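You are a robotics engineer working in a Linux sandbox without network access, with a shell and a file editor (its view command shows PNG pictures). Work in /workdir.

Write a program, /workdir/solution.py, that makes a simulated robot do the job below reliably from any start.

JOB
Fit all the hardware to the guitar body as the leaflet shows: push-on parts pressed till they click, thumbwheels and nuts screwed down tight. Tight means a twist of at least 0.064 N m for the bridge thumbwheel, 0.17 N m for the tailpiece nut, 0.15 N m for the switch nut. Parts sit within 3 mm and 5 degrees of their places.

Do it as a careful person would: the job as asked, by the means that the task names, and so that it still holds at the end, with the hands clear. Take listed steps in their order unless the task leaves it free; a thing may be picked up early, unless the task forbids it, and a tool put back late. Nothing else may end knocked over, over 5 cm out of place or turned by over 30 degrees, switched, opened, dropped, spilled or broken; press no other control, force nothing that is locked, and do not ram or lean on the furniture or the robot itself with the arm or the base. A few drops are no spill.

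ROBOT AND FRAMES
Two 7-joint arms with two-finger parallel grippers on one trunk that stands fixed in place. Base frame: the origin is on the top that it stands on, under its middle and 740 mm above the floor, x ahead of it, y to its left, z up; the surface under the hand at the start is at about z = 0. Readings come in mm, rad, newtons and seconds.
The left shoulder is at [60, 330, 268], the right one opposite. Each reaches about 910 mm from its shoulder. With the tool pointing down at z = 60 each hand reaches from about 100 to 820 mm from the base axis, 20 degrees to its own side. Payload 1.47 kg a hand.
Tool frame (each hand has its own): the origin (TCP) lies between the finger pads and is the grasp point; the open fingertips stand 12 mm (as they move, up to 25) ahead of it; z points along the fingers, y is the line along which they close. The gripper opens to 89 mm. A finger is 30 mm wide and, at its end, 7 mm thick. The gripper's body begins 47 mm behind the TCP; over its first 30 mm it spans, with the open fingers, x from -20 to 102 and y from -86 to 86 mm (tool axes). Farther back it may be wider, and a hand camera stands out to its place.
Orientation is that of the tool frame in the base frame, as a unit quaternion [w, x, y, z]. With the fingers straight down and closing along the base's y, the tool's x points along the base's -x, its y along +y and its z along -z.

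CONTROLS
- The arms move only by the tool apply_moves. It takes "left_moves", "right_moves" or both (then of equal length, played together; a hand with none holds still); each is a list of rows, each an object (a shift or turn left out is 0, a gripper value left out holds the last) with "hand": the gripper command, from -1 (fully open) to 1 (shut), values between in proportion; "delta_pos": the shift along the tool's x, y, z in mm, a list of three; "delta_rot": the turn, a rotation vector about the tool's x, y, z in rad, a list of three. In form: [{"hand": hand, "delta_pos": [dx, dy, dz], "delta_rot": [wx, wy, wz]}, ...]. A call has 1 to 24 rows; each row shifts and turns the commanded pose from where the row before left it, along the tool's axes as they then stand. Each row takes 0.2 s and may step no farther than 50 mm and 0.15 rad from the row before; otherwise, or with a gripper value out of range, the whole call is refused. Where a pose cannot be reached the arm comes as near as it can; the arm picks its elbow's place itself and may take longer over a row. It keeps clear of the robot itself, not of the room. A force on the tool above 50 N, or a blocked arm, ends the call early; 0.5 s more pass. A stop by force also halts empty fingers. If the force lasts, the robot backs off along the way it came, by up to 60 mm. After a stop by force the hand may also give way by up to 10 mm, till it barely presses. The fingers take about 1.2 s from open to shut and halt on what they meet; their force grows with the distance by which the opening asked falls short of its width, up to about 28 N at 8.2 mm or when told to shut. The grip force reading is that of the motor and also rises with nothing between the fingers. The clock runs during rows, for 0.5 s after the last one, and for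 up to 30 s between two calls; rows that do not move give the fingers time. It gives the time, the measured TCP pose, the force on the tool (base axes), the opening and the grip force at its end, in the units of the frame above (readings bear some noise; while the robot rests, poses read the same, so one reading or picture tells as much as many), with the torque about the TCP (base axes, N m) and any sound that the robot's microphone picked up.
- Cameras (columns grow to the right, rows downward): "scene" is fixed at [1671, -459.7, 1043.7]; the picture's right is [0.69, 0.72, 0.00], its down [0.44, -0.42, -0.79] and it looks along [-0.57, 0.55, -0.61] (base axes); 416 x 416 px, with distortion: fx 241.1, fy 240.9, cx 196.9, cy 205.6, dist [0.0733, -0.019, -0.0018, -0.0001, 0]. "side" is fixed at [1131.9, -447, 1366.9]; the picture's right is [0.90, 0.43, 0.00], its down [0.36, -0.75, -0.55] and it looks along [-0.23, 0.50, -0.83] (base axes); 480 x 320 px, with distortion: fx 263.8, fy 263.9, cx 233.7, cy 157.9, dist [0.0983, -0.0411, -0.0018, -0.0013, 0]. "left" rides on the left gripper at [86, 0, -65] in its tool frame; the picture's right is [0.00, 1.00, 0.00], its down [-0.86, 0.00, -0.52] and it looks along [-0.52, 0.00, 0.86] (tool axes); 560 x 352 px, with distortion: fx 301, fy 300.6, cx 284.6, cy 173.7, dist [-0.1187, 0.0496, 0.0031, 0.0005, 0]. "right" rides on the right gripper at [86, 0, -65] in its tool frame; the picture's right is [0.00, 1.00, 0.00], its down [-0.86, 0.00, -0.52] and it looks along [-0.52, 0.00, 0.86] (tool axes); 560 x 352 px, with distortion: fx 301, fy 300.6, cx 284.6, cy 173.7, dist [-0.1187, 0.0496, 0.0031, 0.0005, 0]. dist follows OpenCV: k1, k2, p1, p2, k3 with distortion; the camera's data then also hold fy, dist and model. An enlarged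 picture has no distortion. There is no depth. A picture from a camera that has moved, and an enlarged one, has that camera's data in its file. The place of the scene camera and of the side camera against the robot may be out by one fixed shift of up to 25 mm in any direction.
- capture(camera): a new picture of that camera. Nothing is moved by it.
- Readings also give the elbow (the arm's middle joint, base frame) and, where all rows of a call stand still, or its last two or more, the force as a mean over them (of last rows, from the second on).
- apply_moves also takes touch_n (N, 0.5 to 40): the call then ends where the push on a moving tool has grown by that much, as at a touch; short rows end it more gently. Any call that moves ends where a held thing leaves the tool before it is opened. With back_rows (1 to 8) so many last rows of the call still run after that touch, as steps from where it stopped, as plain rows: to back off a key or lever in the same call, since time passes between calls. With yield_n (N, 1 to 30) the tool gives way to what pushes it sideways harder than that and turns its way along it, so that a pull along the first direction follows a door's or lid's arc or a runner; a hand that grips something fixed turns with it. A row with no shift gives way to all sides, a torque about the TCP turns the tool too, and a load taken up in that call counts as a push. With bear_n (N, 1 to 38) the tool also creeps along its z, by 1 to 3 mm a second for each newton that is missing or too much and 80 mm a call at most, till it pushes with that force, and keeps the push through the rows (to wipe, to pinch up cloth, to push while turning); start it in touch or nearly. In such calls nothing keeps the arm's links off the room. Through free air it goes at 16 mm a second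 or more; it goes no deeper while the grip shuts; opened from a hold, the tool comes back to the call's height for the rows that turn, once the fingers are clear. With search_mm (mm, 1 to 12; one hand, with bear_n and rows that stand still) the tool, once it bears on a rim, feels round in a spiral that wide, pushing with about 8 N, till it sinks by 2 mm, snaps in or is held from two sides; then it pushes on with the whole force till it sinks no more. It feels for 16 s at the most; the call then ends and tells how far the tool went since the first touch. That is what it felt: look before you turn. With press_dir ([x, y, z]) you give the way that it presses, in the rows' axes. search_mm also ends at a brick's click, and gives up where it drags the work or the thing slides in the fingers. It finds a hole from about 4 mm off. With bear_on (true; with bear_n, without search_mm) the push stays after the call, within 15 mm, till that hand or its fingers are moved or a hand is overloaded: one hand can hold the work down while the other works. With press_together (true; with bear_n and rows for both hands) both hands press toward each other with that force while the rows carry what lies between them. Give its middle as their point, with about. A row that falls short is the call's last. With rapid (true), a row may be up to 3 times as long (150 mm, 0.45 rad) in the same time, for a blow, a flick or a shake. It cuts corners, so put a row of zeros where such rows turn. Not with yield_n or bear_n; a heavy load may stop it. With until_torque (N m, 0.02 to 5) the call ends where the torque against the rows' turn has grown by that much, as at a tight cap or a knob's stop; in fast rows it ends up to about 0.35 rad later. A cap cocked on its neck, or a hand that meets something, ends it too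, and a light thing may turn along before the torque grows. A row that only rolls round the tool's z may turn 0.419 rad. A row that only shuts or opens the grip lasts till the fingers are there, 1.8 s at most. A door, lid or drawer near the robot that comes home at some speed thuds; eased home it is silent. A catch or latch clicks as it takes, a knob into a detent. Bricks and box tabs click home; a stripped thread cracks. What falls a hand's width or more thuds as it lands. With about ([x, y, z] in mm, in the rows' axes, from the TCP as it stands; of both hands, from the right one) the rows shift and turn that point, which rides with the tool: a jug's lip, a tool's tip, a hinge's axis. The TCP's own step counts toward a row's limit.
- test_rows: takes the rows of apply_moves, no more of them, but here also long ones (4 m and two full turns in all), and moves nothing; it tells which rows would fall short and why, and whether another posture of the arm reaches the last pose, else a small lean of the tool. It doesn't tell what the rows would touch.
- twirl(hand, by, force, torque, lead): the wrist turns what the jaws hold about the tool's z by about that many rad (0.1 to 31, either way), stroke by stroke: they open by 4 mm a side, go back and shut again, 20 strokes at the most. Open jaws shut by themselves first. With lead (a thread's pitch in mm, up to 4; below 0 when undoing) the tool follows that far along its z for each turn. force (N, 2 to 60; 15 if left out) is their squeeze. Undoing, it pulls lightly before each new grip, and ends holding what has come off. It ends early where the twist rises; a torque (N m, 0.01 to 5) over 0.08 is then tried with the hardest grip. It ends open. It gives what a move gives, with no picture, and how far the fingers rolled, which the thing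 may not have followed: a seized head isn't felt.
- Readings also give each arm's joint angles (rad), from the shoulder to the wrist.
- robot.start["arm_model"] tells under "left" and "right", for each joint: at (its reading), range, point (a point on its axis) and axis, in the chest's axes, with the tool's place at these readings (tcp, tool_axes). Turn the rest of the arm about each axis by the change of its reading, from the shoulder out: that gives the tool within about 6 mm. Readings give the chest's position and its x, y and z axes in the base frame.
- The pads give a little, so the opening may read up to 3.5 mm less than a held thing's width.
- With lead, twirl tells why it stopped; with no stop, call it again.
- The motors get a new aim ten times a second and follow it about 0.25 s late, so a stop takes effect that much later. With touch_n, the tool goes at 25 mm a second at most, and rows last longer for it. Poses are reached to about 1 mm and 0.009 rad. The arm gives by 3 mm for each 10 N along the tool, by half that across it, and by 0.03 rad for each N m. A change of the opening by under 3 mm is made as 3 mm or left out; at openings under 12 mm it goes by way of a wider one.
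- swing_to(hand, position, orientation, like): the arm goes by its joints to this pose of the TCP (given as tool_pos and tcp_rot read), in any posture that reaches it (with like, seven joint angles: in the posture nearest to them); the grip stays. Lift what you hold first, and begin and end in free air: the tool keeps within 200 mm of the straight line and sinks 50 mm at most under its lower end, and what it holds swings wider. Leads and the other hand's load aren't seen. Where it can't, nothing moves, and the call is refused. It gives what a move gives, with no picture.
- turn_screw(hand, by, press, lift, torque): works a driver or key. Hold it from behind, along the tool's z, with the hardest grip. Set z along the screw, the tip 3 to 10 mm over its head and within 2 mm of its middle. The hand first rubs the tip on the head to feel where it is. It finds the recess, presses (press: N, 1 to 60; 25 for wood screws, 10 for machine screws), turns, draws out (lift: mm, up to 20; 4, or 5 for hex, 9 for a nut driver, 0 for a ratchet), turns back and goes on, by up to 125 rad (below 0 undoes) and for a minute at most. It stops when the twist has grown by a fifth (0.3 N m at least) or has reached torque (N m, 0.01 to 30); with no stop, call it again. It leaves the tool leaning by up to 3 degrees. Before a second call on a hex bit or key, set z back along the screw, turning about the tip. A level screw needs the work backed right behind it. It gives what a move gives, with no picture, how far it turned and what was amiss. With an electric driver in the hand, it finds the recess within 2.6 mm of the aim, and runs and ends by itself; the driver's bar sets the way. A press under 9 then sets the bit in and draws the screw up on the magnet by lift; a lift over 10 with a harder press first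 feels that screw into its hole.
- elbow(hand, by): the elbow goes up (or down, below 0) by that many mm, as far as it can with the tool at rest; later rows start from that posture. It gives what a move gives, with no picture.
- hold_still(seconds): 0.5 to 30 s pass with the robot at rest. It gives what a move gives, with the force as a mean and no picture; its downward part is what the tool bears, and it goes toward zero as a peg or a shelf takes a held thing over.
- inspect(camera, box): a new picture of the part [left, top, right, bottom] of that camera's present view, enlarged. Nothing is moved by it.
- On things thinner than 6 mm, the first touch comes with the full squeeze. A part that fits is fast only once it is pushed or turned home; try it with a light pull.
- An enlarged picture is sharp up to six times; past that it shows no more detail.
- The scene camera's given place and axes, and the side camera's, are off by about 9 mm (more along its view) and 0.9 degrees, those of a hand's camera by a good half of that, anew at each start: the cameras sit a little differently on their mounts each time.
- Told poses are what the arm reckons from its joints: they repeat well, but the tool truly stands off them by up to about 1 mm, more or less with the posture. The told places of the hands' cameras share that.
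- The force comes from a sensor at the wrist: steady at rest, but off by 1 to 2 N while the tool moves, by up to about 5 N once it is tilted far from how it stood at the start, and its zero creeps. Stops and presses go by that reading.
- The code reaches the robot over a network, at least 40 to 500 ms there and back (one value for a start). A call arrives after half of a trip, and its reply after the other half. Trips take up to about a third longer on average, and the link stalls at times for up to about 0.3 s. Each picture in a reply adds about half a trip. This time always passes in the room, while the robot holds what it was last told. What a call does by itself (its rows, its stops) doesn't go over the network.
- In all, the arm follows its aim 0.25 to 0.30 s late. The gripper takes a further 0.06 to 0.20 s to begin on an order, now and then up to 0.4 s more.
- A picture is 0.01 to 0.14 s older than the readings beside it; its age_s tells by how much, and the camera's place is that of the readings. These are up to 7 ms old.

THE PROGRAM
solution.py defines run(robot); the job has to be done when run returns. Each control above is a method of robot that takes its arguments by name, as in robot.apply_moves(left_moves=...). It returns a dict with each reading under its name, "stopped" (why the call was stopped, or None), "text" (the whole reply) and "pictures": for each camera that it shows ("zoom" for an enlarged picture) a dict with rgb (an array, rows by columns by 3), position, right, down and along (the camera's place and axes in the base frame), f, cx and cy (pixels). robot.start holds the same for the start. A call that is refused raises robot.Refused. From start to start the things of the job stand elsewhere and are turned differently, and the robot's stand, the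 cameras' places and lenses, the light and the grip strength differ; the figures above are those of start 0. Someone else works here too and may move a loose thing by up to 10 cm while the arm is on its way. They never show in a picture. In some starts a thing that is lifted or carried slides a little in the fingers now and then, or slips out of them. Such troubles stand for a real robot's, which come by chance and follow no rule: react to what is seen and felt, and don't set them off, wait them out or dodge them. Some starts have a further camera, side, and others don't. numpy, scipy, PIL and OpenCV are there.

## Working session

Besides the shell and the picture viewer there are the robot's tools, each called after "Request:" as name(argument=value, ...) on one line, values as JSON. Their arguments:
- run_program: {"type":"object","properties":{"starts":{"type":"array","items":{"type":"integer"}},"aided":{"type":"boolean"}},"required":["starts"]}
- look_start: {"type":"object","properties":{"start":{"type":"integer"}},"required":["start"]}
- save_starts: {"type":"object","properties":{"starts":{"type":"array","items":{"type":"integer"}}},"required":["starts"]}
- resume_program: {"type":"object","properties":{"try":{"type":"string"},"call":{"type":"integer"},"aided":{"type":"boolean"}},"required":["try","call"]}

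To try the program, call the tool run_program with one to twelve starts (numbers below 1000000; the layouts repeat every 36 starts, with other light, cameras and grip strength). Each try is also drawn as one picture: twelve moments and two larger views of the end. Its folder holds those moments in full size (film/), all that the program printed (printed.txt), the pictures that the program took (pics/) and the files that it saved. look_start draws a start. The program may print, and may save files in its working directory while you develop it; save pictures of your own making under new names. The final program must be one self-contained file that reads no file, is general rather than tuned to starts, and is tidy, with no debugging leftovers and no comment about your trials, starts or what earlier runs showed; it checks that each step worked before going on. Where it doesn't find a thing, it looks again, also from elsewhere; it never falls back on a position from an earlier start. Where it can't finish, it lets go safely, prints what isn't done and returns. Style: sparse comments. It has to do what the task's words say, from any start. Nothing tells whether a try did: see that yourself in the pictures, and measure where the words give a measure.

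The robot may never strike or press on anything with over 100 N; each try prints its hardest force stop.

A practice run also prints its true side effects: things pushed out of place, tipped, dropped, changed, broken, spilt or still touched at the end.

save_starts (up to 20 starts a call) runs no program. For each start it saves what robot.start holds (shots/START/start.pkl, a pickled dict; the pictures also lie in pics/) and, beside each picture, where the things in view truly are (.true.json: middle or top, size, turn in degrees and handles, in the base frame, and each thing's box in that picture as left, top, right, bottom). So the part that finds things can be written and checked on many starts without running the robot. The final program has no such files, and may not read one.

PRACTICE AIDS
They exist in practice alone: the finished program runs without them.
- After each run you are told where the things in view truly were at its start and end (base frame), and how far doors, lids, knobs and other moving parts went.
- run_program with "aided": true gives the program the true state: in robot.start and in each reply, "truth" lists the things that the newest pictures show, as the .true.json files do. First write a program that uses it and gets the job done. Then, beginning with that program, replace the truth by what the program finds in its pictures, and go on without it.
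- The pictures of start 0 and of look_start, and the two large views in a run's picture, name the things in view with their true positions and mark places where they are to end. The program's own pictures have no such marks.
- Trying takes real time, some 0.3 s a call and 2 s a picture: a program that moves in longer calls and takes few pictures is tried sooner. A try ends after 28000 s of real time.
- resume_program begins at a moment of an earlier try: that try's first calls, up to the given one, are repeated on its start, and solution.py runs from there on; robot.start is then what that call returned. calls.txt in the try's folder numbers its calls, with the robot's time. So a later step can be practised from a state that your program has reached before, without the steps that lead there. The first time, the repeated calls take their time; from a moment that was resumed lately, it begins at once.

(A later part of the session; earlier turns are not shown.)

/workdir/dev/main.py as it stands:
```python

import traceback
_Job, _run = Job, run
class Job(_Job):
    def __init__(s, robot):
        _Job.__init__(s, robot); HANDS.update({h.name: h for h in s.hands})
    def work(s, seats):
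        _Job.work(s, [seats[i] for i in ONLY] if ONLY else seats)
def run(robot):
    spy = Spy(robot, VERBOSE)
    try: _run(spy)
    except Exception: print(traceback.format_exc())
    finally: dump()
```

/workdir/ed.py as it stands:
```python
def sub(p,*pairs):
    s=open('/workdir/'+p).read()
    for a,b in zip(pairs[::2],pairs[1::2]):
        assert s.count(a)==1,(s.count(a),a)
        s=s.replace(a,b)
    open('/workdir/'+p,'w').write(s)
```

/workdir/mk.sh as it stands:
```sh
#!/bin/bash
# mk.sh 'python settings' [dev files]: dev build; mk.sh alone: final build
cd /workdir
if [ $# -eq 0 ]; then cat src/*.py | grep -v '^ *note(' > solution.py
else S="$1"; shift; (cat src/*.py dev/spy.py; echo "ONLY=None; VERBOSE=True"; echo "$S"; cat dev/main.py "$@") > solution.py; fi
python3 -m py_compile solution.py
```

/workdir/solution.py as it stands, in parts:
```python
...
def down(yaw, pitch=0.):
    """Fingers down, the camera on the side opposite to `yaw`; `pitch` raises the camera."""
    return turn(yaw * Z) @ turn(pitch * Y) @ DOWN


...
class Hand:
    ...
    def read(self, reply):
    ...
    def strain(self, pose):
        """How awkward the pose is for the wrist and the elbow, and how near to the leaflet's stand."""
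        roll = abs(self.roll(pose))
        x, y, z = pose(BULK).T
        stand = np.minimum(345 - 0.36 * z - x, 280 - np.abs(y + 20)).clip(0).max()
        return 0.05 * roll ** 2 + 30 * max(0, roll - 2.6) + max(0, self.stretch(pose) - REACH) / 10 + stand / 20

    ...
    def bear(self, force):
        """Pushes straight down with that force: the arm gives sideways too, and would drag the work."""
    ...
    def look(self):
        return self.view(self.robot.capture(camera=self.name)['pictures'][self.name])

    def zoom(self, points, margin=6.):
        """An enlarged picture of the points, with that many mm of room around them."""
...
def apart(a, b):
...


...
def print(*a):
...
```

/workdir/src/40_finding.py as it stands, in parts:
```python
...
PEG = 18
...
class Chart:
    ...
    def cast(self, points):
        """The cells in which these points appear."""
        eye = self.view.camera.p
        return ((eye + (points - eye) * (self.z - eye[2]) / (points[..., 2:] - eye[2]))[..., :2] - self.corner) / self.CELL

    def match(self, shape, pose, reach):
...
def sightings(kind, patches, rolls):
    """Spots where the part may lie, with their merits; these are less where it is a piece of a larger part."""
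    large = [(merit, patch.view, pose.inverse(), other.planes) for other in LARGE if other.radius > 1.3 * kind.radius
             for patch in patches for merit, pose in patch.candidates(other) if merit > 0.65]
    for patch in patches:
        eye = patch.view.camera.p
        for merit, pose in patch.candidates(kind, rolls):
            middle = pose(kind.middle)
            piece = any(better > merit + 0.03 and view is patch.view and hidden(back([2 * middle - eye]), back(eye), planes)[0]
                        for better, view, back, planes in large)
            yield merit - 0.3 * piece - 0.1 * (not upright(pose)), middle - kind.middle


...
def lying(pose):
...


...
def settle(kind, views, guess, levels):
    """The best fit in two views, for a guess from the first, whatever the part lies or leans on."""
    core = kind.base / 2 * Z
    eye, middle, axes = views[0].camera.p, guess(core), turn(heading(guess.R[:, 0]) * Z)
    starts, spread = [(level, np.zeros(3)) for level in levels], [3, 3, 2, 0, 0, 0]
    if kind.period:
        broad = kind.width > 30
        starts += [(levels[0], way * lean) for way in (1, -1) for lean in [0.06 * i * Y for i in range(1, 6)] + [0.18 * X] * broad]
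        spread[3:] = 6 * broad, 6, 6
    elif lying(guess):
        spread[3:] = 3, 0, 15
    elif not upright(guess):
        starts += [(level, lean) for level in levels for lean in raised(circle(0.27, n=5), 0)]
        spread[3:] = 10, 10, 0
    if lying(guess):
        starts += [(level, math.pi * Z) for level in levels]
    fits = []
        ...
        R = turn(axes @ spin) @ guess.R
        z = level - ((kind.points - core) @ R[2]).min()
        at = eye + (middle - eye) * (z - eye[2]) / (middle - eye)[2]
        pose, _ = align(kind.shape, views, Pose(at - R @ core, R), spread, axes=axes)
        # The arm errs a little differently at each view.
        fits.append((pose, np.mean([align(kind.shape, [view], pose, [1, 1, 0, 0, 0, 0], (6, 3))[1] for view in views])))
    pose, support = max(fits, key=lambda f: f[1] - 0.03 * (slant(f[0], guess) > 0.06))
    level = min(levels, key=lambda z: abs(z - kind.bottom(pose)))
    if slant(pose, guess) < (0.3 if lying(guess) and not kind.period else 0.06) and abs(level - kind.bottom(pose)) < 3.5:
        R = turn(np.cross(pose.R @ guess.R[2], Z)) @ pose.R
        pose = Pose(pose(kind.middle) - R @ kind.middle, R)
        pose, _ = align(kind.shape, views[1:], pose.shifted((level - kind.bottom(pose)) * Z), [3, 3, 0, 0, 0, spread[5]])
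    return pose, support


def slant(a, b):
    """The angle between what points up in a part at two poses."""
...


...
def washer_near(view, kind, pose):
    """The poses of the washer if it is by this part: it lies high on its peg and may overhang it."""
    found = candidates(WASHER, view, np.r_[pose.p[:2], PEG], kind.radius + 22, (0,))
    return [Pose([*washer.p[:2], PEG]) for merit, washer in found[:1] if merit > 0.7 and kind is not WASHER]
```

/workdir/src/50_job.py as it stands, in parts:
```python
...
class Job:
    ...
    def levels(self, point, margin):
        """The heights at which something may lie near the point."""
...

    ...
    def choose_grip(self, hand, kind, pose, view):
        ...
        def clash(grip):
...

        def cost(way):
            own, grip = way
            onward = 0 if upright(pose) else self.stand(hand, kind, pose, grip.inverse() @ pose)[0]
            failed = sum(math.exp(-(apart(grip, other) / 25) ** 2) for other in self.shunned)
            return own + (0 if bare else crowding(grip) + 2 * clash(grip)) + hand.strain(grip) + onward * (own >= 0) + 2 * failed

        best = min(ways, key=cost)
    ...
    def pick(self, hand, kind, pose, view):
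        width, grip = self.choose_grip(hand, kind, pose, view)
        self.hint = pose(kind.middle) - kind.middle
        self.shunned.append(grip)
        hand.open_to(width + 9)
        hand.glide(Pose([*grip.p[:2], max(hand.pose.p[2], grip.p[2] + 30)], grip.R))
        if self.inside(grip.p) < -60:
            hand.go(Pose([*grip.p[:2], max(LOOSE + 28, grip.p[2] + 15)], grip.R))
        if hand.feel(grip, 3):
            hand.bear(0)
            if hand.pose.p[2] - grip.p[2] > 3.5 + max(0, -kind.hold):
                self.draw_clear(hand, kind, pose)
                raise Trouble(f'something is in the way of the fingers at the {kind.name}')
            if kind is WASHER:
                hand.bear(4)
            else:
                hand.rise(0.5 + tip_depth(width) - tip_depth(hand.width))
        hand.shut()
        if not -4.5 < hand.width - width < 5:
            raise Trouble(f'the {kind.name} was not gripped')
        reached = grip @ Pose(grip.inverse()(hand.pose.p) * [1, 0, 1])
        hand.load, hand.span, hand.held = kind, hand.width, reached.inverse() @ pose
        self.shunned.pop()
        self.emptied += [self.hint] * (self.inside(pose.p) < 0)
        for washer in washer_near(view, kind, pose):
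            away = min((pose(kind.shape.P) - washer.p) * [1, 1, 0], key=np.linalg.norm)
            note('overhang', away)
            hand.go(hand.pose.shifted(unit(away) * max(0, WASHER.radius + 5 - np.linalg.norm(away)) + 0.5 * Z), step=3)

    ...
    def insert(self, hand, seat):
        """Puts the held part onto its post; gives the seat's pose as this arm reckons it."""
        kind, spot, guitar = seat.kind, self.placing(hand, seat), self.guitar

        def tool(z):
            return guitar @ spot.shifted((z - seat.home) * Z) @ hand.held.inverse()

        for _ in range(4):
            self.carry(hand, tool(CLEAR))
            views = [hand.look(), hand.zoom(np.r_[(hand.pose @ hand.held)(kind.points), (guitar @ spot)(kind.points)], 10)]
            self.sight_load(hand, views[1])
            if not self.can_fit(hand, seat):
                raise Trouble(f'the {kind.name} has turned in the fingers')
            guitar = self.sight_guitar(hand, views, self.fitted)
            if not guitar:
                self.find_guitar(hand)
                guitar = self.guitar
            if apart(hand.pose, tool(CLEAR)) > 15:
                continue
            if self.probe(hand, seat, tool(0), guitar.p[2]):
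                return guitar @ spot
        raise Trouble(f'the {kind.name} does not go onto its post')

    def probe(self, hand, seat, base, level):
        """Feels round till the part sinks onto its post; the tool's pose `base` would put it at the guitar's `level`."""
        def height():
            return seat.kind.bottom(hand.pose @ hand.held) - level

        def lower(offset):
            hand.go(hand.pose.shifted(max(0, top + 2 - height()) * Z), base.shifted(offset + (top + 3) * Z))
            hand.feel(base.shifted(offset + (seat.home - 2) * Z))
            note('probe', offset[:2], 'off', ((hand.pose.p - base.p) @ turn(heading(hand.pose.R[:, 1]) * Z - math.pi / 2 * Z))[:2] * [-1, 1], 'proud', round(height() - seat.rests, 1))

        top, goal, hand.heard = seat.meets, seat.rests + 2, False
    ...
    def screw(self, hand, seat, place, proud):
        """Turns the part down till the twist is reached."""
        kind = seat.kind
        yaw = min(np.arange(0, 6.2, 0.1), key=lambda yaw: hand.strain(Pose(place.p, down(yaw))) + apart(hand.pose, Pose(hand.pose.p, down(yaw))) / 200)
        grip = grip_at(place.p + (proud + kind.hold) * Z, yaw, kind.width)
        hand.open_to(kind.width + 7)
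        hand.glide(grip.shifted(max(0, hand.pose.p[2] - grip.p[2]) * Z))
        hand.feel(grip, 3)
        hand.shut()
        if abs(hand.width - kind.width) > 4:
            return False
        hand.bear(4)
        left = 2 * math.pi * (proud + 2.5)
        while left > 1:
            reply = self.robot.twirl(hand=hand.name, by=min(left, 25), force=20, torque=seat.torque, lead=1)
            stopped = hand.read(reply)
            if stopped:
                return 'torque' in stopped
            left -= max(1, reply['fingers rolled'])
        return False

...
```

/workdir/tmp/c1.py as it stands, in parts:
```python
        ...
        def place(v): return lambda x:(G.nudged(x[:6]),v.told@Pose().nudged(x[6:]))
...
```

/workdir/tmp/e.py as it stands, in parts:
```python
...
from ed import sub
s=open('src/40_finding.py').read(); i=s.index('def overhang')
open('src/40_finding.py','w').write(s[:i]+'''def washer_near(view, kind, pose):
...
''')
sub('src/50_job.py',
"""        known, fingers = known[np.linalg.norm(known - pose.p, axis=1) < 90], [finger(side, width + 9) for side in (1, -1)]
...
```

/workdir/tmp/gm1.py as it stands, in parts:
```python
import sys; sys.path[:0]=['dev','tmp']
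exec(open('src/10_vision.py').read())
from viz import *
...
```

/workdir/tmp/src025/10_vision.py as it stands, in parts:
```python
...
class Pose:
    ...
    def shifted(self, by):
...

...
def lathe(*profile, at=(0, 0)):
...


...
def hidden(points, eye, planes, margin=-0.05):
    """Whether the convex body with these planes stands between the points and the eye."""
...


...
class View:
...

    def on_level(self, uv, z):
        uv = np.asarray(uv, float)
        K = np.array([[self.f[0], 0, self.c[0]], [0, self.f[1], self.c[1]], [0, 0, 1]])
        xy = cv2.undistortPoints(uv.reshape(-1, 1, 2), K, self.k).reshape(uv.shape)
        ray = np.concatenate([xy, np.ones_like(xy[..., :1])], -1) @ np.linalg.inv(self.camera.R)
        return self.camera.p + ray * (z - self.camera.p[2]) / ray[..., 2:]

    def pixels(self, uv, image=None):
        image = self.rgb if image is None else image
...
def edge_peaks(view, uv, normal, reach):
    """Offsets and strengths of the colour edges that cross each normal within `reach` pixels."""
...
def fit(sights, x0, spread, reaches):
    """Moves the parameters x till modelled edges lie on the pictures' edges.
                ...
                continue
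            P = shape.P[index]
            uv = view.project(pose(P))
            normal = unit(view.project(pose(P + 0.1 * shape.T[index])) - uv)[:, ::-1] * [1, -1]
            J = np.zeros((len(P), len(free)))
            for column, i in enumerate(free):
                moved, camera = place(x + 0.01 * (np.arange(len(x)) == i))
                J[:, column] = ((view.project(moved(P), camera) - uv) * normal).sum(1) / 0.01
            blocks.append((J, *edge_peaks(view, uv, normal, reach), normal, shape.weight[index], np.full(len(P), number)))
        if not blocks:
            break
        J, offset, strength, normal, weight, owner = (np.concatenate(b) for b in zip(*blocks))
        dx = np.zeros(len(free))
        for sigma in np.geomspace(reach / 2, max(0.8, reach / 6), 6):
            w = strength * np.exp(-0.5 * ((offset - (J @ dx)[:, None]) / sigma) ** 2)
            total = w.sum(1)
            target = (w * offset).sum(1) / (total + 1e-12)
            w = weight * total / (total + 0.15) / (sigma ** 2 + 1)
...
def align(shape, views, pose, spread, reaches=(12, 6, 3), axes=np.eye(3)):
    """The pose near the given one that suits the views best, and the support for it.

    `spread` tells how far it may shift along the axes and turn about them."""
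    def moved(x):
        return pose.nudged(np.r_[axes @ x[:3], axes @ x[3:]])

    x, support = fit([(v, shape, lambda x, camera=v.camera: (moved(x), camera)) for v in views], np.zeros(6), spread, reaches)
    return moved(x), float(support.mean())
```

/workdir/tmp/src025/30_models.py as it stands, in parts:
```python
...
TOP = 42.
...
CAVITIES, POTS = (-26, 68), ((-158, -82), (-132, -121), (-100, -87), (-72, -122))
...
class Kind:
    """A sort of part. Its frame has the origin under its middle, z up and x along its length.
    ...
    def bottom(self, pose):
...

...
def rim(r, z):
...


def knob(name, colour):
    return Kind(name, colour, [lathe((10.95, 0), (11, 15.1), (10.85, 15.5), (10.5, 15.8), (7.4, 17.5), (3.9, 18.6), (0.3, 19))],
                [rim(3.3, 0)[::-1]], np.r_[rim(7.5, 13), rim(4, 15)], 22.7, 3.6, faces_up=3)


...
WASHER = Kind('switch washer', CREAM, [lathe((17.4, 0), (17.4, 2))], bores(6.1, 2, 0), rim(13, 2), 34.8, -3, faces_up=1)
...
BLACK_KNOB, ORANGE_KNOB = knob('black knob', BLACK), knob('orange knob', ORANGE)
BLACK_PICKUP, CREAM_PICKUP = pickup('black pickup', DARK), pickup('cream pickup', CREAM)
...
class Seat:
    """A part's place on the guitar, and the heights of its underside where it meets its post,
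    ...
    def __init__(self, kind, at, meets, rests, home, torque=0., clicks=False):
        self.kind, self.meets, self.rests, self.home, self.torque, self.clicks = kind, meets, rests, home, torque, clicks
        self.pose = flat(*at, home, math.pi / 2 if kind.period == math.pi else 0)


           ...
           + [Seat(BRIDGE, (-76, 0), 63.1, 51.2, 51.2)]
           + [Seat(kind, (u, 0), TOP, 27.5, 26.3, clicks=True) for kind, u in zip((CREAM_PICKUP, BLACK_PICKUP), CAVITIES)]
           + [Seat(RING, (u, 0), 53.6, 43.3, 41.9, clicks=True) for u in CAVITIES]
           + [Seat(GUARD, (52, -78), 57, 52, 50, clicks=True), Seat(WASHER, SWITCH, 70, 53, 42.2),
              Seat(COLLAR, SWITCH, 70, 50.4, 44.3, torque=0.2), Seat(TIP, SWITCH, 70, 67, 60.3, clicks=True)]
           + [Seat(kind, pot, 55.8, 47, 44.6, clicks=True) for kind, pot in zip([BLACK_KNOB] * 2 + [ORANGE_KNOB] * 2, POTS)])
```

```bash
cd /workdir; python3 - <<'EOF'
from ed import sub
sub('src/50_job.py', """            if kind is WASHER:
                hand.bear(4)""", """            if kind is WASHER:
                hand.bear(7)""",
"""            return own + (0 if bare else crowding(grip) + 2 * clash(grip)) + hand.strain(grip) + onward * (own >= 0) + 2 * failed
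""",
"""            obstacles = 0 if bare else crowding(grip) + 2 * clash(grip)
            return own + obstacles + hand.strain(grip) + onward * (own >= 0) + 2 * failed
""",
"""            views = [hand.look(), hand.zoom(np.r_[(hand.pose @ hand.held)(kind.points), (guitar @ spot)(kind.points)], 10)]
""",
"""            both = np.r_[(hand.pose @ hand.held)(kind.points), (guitar @ spot)(kind.points)]
            views = [hand.look(), hand.zoom(both, 10)]
""",
'''        """Feels round till the part sinks onto its post; the tool's pose `base` would put it at the guitar's `level`."""
''',
'''        """Feels round till the part sinks onto its post. The tool's pose `base` puts it at the guitar's `level`."""
''',
"""        yaw = min(np.arange(0, 6.2, 0.1), key=lambda yaw: hand.strain(Pose(place.p, down(yaw))) + apart(hand.pose, Pose(hand.pose.p, down(yaw))) / 200)
""",
"""
        def effort(yaw):
            return hand.strain(Pose(place.p, down(yaw))) + apart(hand.pose, Pose(hand.pose.p, down(yaw))) / 200

        yaw = min(np.arange(0, 6.2, 0.1), key=effort)
""")
sub('src/10_vision.py',
"""            blocks.append((J, *edge_peaks(view, uv, normal, reach), normal, shape.weight[index], np.full(len(P), number)))
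""",
"""            peaks = edge_peaks(view, uv, normal, reach)
            blocks.append((J, *peaks, normal, shape.weight[index], np.full(len(P), number)))
""",
"""    x, support = fit([(v, shape, lambda x, camera=v.camera: (moved(x), camera)) for v in views], np.zeros(6), spread, reaches)
""",
"""    sights = [(v, shape, lambda x, camera=v.camera: (moved(x), camera)) for v in views]
    x, support = fit(sights, np.zeros(6), spread, reaches)
""",
"""    def on_level(self, uv, z):
        uv = np.asarray(uv, float)
        K = np.array([[self.f[0], 0, self.c[0]], [0, self.f[1], self.c[1]], [0, 0, 1]])
        xy = cv2.undistortPoints(uv.reshape(-1, 1, 2), K, self.k).reshape(uv.shape)
        ray = np.concatenate([xy, np.ones_like(xy[..., :1])], -1) @ np.linalg.inv(self.camera.R)
        return self.camera.p + ray * (z - self.camera.p[2]) / ray[..., 2:]

""", "")
sub('src/30_models.py',
"""    return Kind(name, colour, [lathe((10.95, 0), (11, 15.1), (10.85, 15.5), (10.5, 15.8), (7.4, 17.5), (3.9, 18.6), (0.3, 19))],
                [rim(3.3, 0)[::-1]], np.r_[rim(7.5, 13), rim(4, 15)], 22.7, 3.6, faces_up=3)
""",
"""    body = lathe((10.95, 0), (11, 15.1), (10.85, 15.5), (10.5, 15.8), (7.4, 17.5), (3.9, 18.6), (0.3, 19))
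    return Kind(name, colour, [body], [rim(3.3, 0)[::-1]], np.r_[rim(7.5, 13), rim(4, 15)], 22.7, 3.6, faces_up=3)
""",
"""        self.kind, self.meets, self.rests, self.home, self.torque, self.clicks = kind, meets, rests, home, torque, clicks
""",
"""        self.kind, self.torque, self.clicks = kind, torque, clicks
        self.meets, self.rests, self.home = meets, rests, home
""",
"""           + [Seat(kind, (u, 0), TOP, 27.5, 26.3, clicks=True) for kind, u in zip((CREAM_PICKUP, BLACK_PICKUP), CAVITIES)]
""",
"""           + [Seat(kind, (u, 0), TOP, 27.5, 26.3, clicks=True)
              for kind, u in zip((CREAM_PICKUP, BLACK_PICKUP), CAVITIES)]
""",
"""           + [Seat(kind, pot, 55.8, 47, 44.6, clicks=True) for kind, pot in zip([BLACK_KNOB] * 2 + [ORANGE_KNOB] * 2, POTS)])
""",
"""           + [Seat(kind, pot, 55.8, 47, 44.6, clicks=True)
              for kind, pot in zip([BLACK_KNOB] * 2 + [ORANGE_KNOB] * 2, POTS)])
""")
sub('src/40_finding.py',
"""        return ((eye + (points - eye) * (self.z - eye[2]) / (points[..., 2:] - eye[2]))[..., :2] - self.corner) / self.CELL
""",
"""        level = eye + (points - eye) * (self.z - eye[2]) / (points[..., 2:] - eye[2])
        return (level[..., :2] - self.corner) / self.CELL
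""",
"""            piece = any(better > merit + 0.03 and view is patch.view and hidden(back([2 * middle - eye]), back(eye), planes)[0]
                        for better, view, back, planes in large)
""",
"""            piece = any(hidden(back([2 * middle - eye]), back(eye), planes)[0]
                        for better, view, back, planes in large if better > merit + 0.03 and view is patch.view)
""",
"""        starts += [(levels[0], way * lean) for way in (1, -1) for lean in [0.06 * i * Y for i in range(1, 6)] + [0.18 * X] * broad]
""",
"""        leans = [0.06 * i * Y for i in range(1, 6)] + [0.18 * X] * broad
        starts += [(levels[0], way * lean) for way in (1, -1) for lean in leans]
""",
"""    if slant(pose, guess) < (0.3 if lying(guess) and not kind.period else 0.06) and abs(level - kind.bottom(pose)) < 3.5:
""",
"""    rolling = lying(guess) and not kind.period
    if slant(pose, guess) < (0.3 if rolling else 0.06) and abs(level - kind.bottom(pose)) < 3.5:
""",
"""        pose, _ = align(kind.shape, views[1:], pose.shifted((level - kind.bottom(pose)) * Z), [3, 3, 0, 0, 0, spread[5]])
""",
"""        pose = pose.shifted((level - kind.bottom(pose)) * Z)
        pose, _ = align(kind.shape, views[1:], pose, [3, 3, 0, 0, 0, spread[5]])
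""",
"""    return [Pose([*washer.p[:2], PEG]) for merit, washer in found[:1] if merit > 0.7 and kind is not WASHER]""",
"""    return [Pose([*washer.p[:2], PEG]) for merit, washer in found[:1] if merit > 0.7 and kind is not WASHER]""")
EOF
grep -n "on_level" src/*.py dev/*.py | head; ./mk.sh; awk 'length>120 {print FNR": "length}' solution.py; python3 - <<'EOF'
import ast,re,collections
src=open('/workdir/solution.py').read()
tree=ast.parse(src)
names=collections.Counter(re.findall(r'[A-Za-z_]\w*',src))
for n in ast.walk(tree):
    if isinstance(n,(ast.FunctionDef,ast.ClassDef)) and names[n.name]<2: print('unused def',n.name)
    if isinstance(n,ast.Name) and isinstance(n.ctx,ast.Store) and names[n.id]<2: print('unused var',n.id)
    if isinstance(n,ast.Attribute) and isinstance(n.ctx,ast.Store) and names[n.attr]<2: print('unused attr',n.attr)
    if isinstance(n,ast.arg) and names[n.arg]<2: print('unused arg',n.arg)
for f in ast.walk(tree):
    if isinstance(f,ast.FunctionDef):
        st={x.id for x in ast.walk(f) if isinstance(x,ast.Name) and isinstance(x.ctx,ast.Store)}|{a.arg for a in f.args.args}
        ld={x.id for x in ast.walk(f) if isinstance(x,ast.Name) and isinstance(x.ctx,ast.Load)}
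        if st-ld-{'_'}: print(f.name, st-ld-{'_'})
EOF
wc -l solution.py
```

```text
unused def __call__
unused def __matmul__
sight_load {'self'}
carry {'self'}
release {'self'}
probe {'self'}
press {'self'}
withdraw {'self'}
1449 solution.py
```

```bash
cd /workdir; ./mk.sh ''
```

```text
(no output)
```

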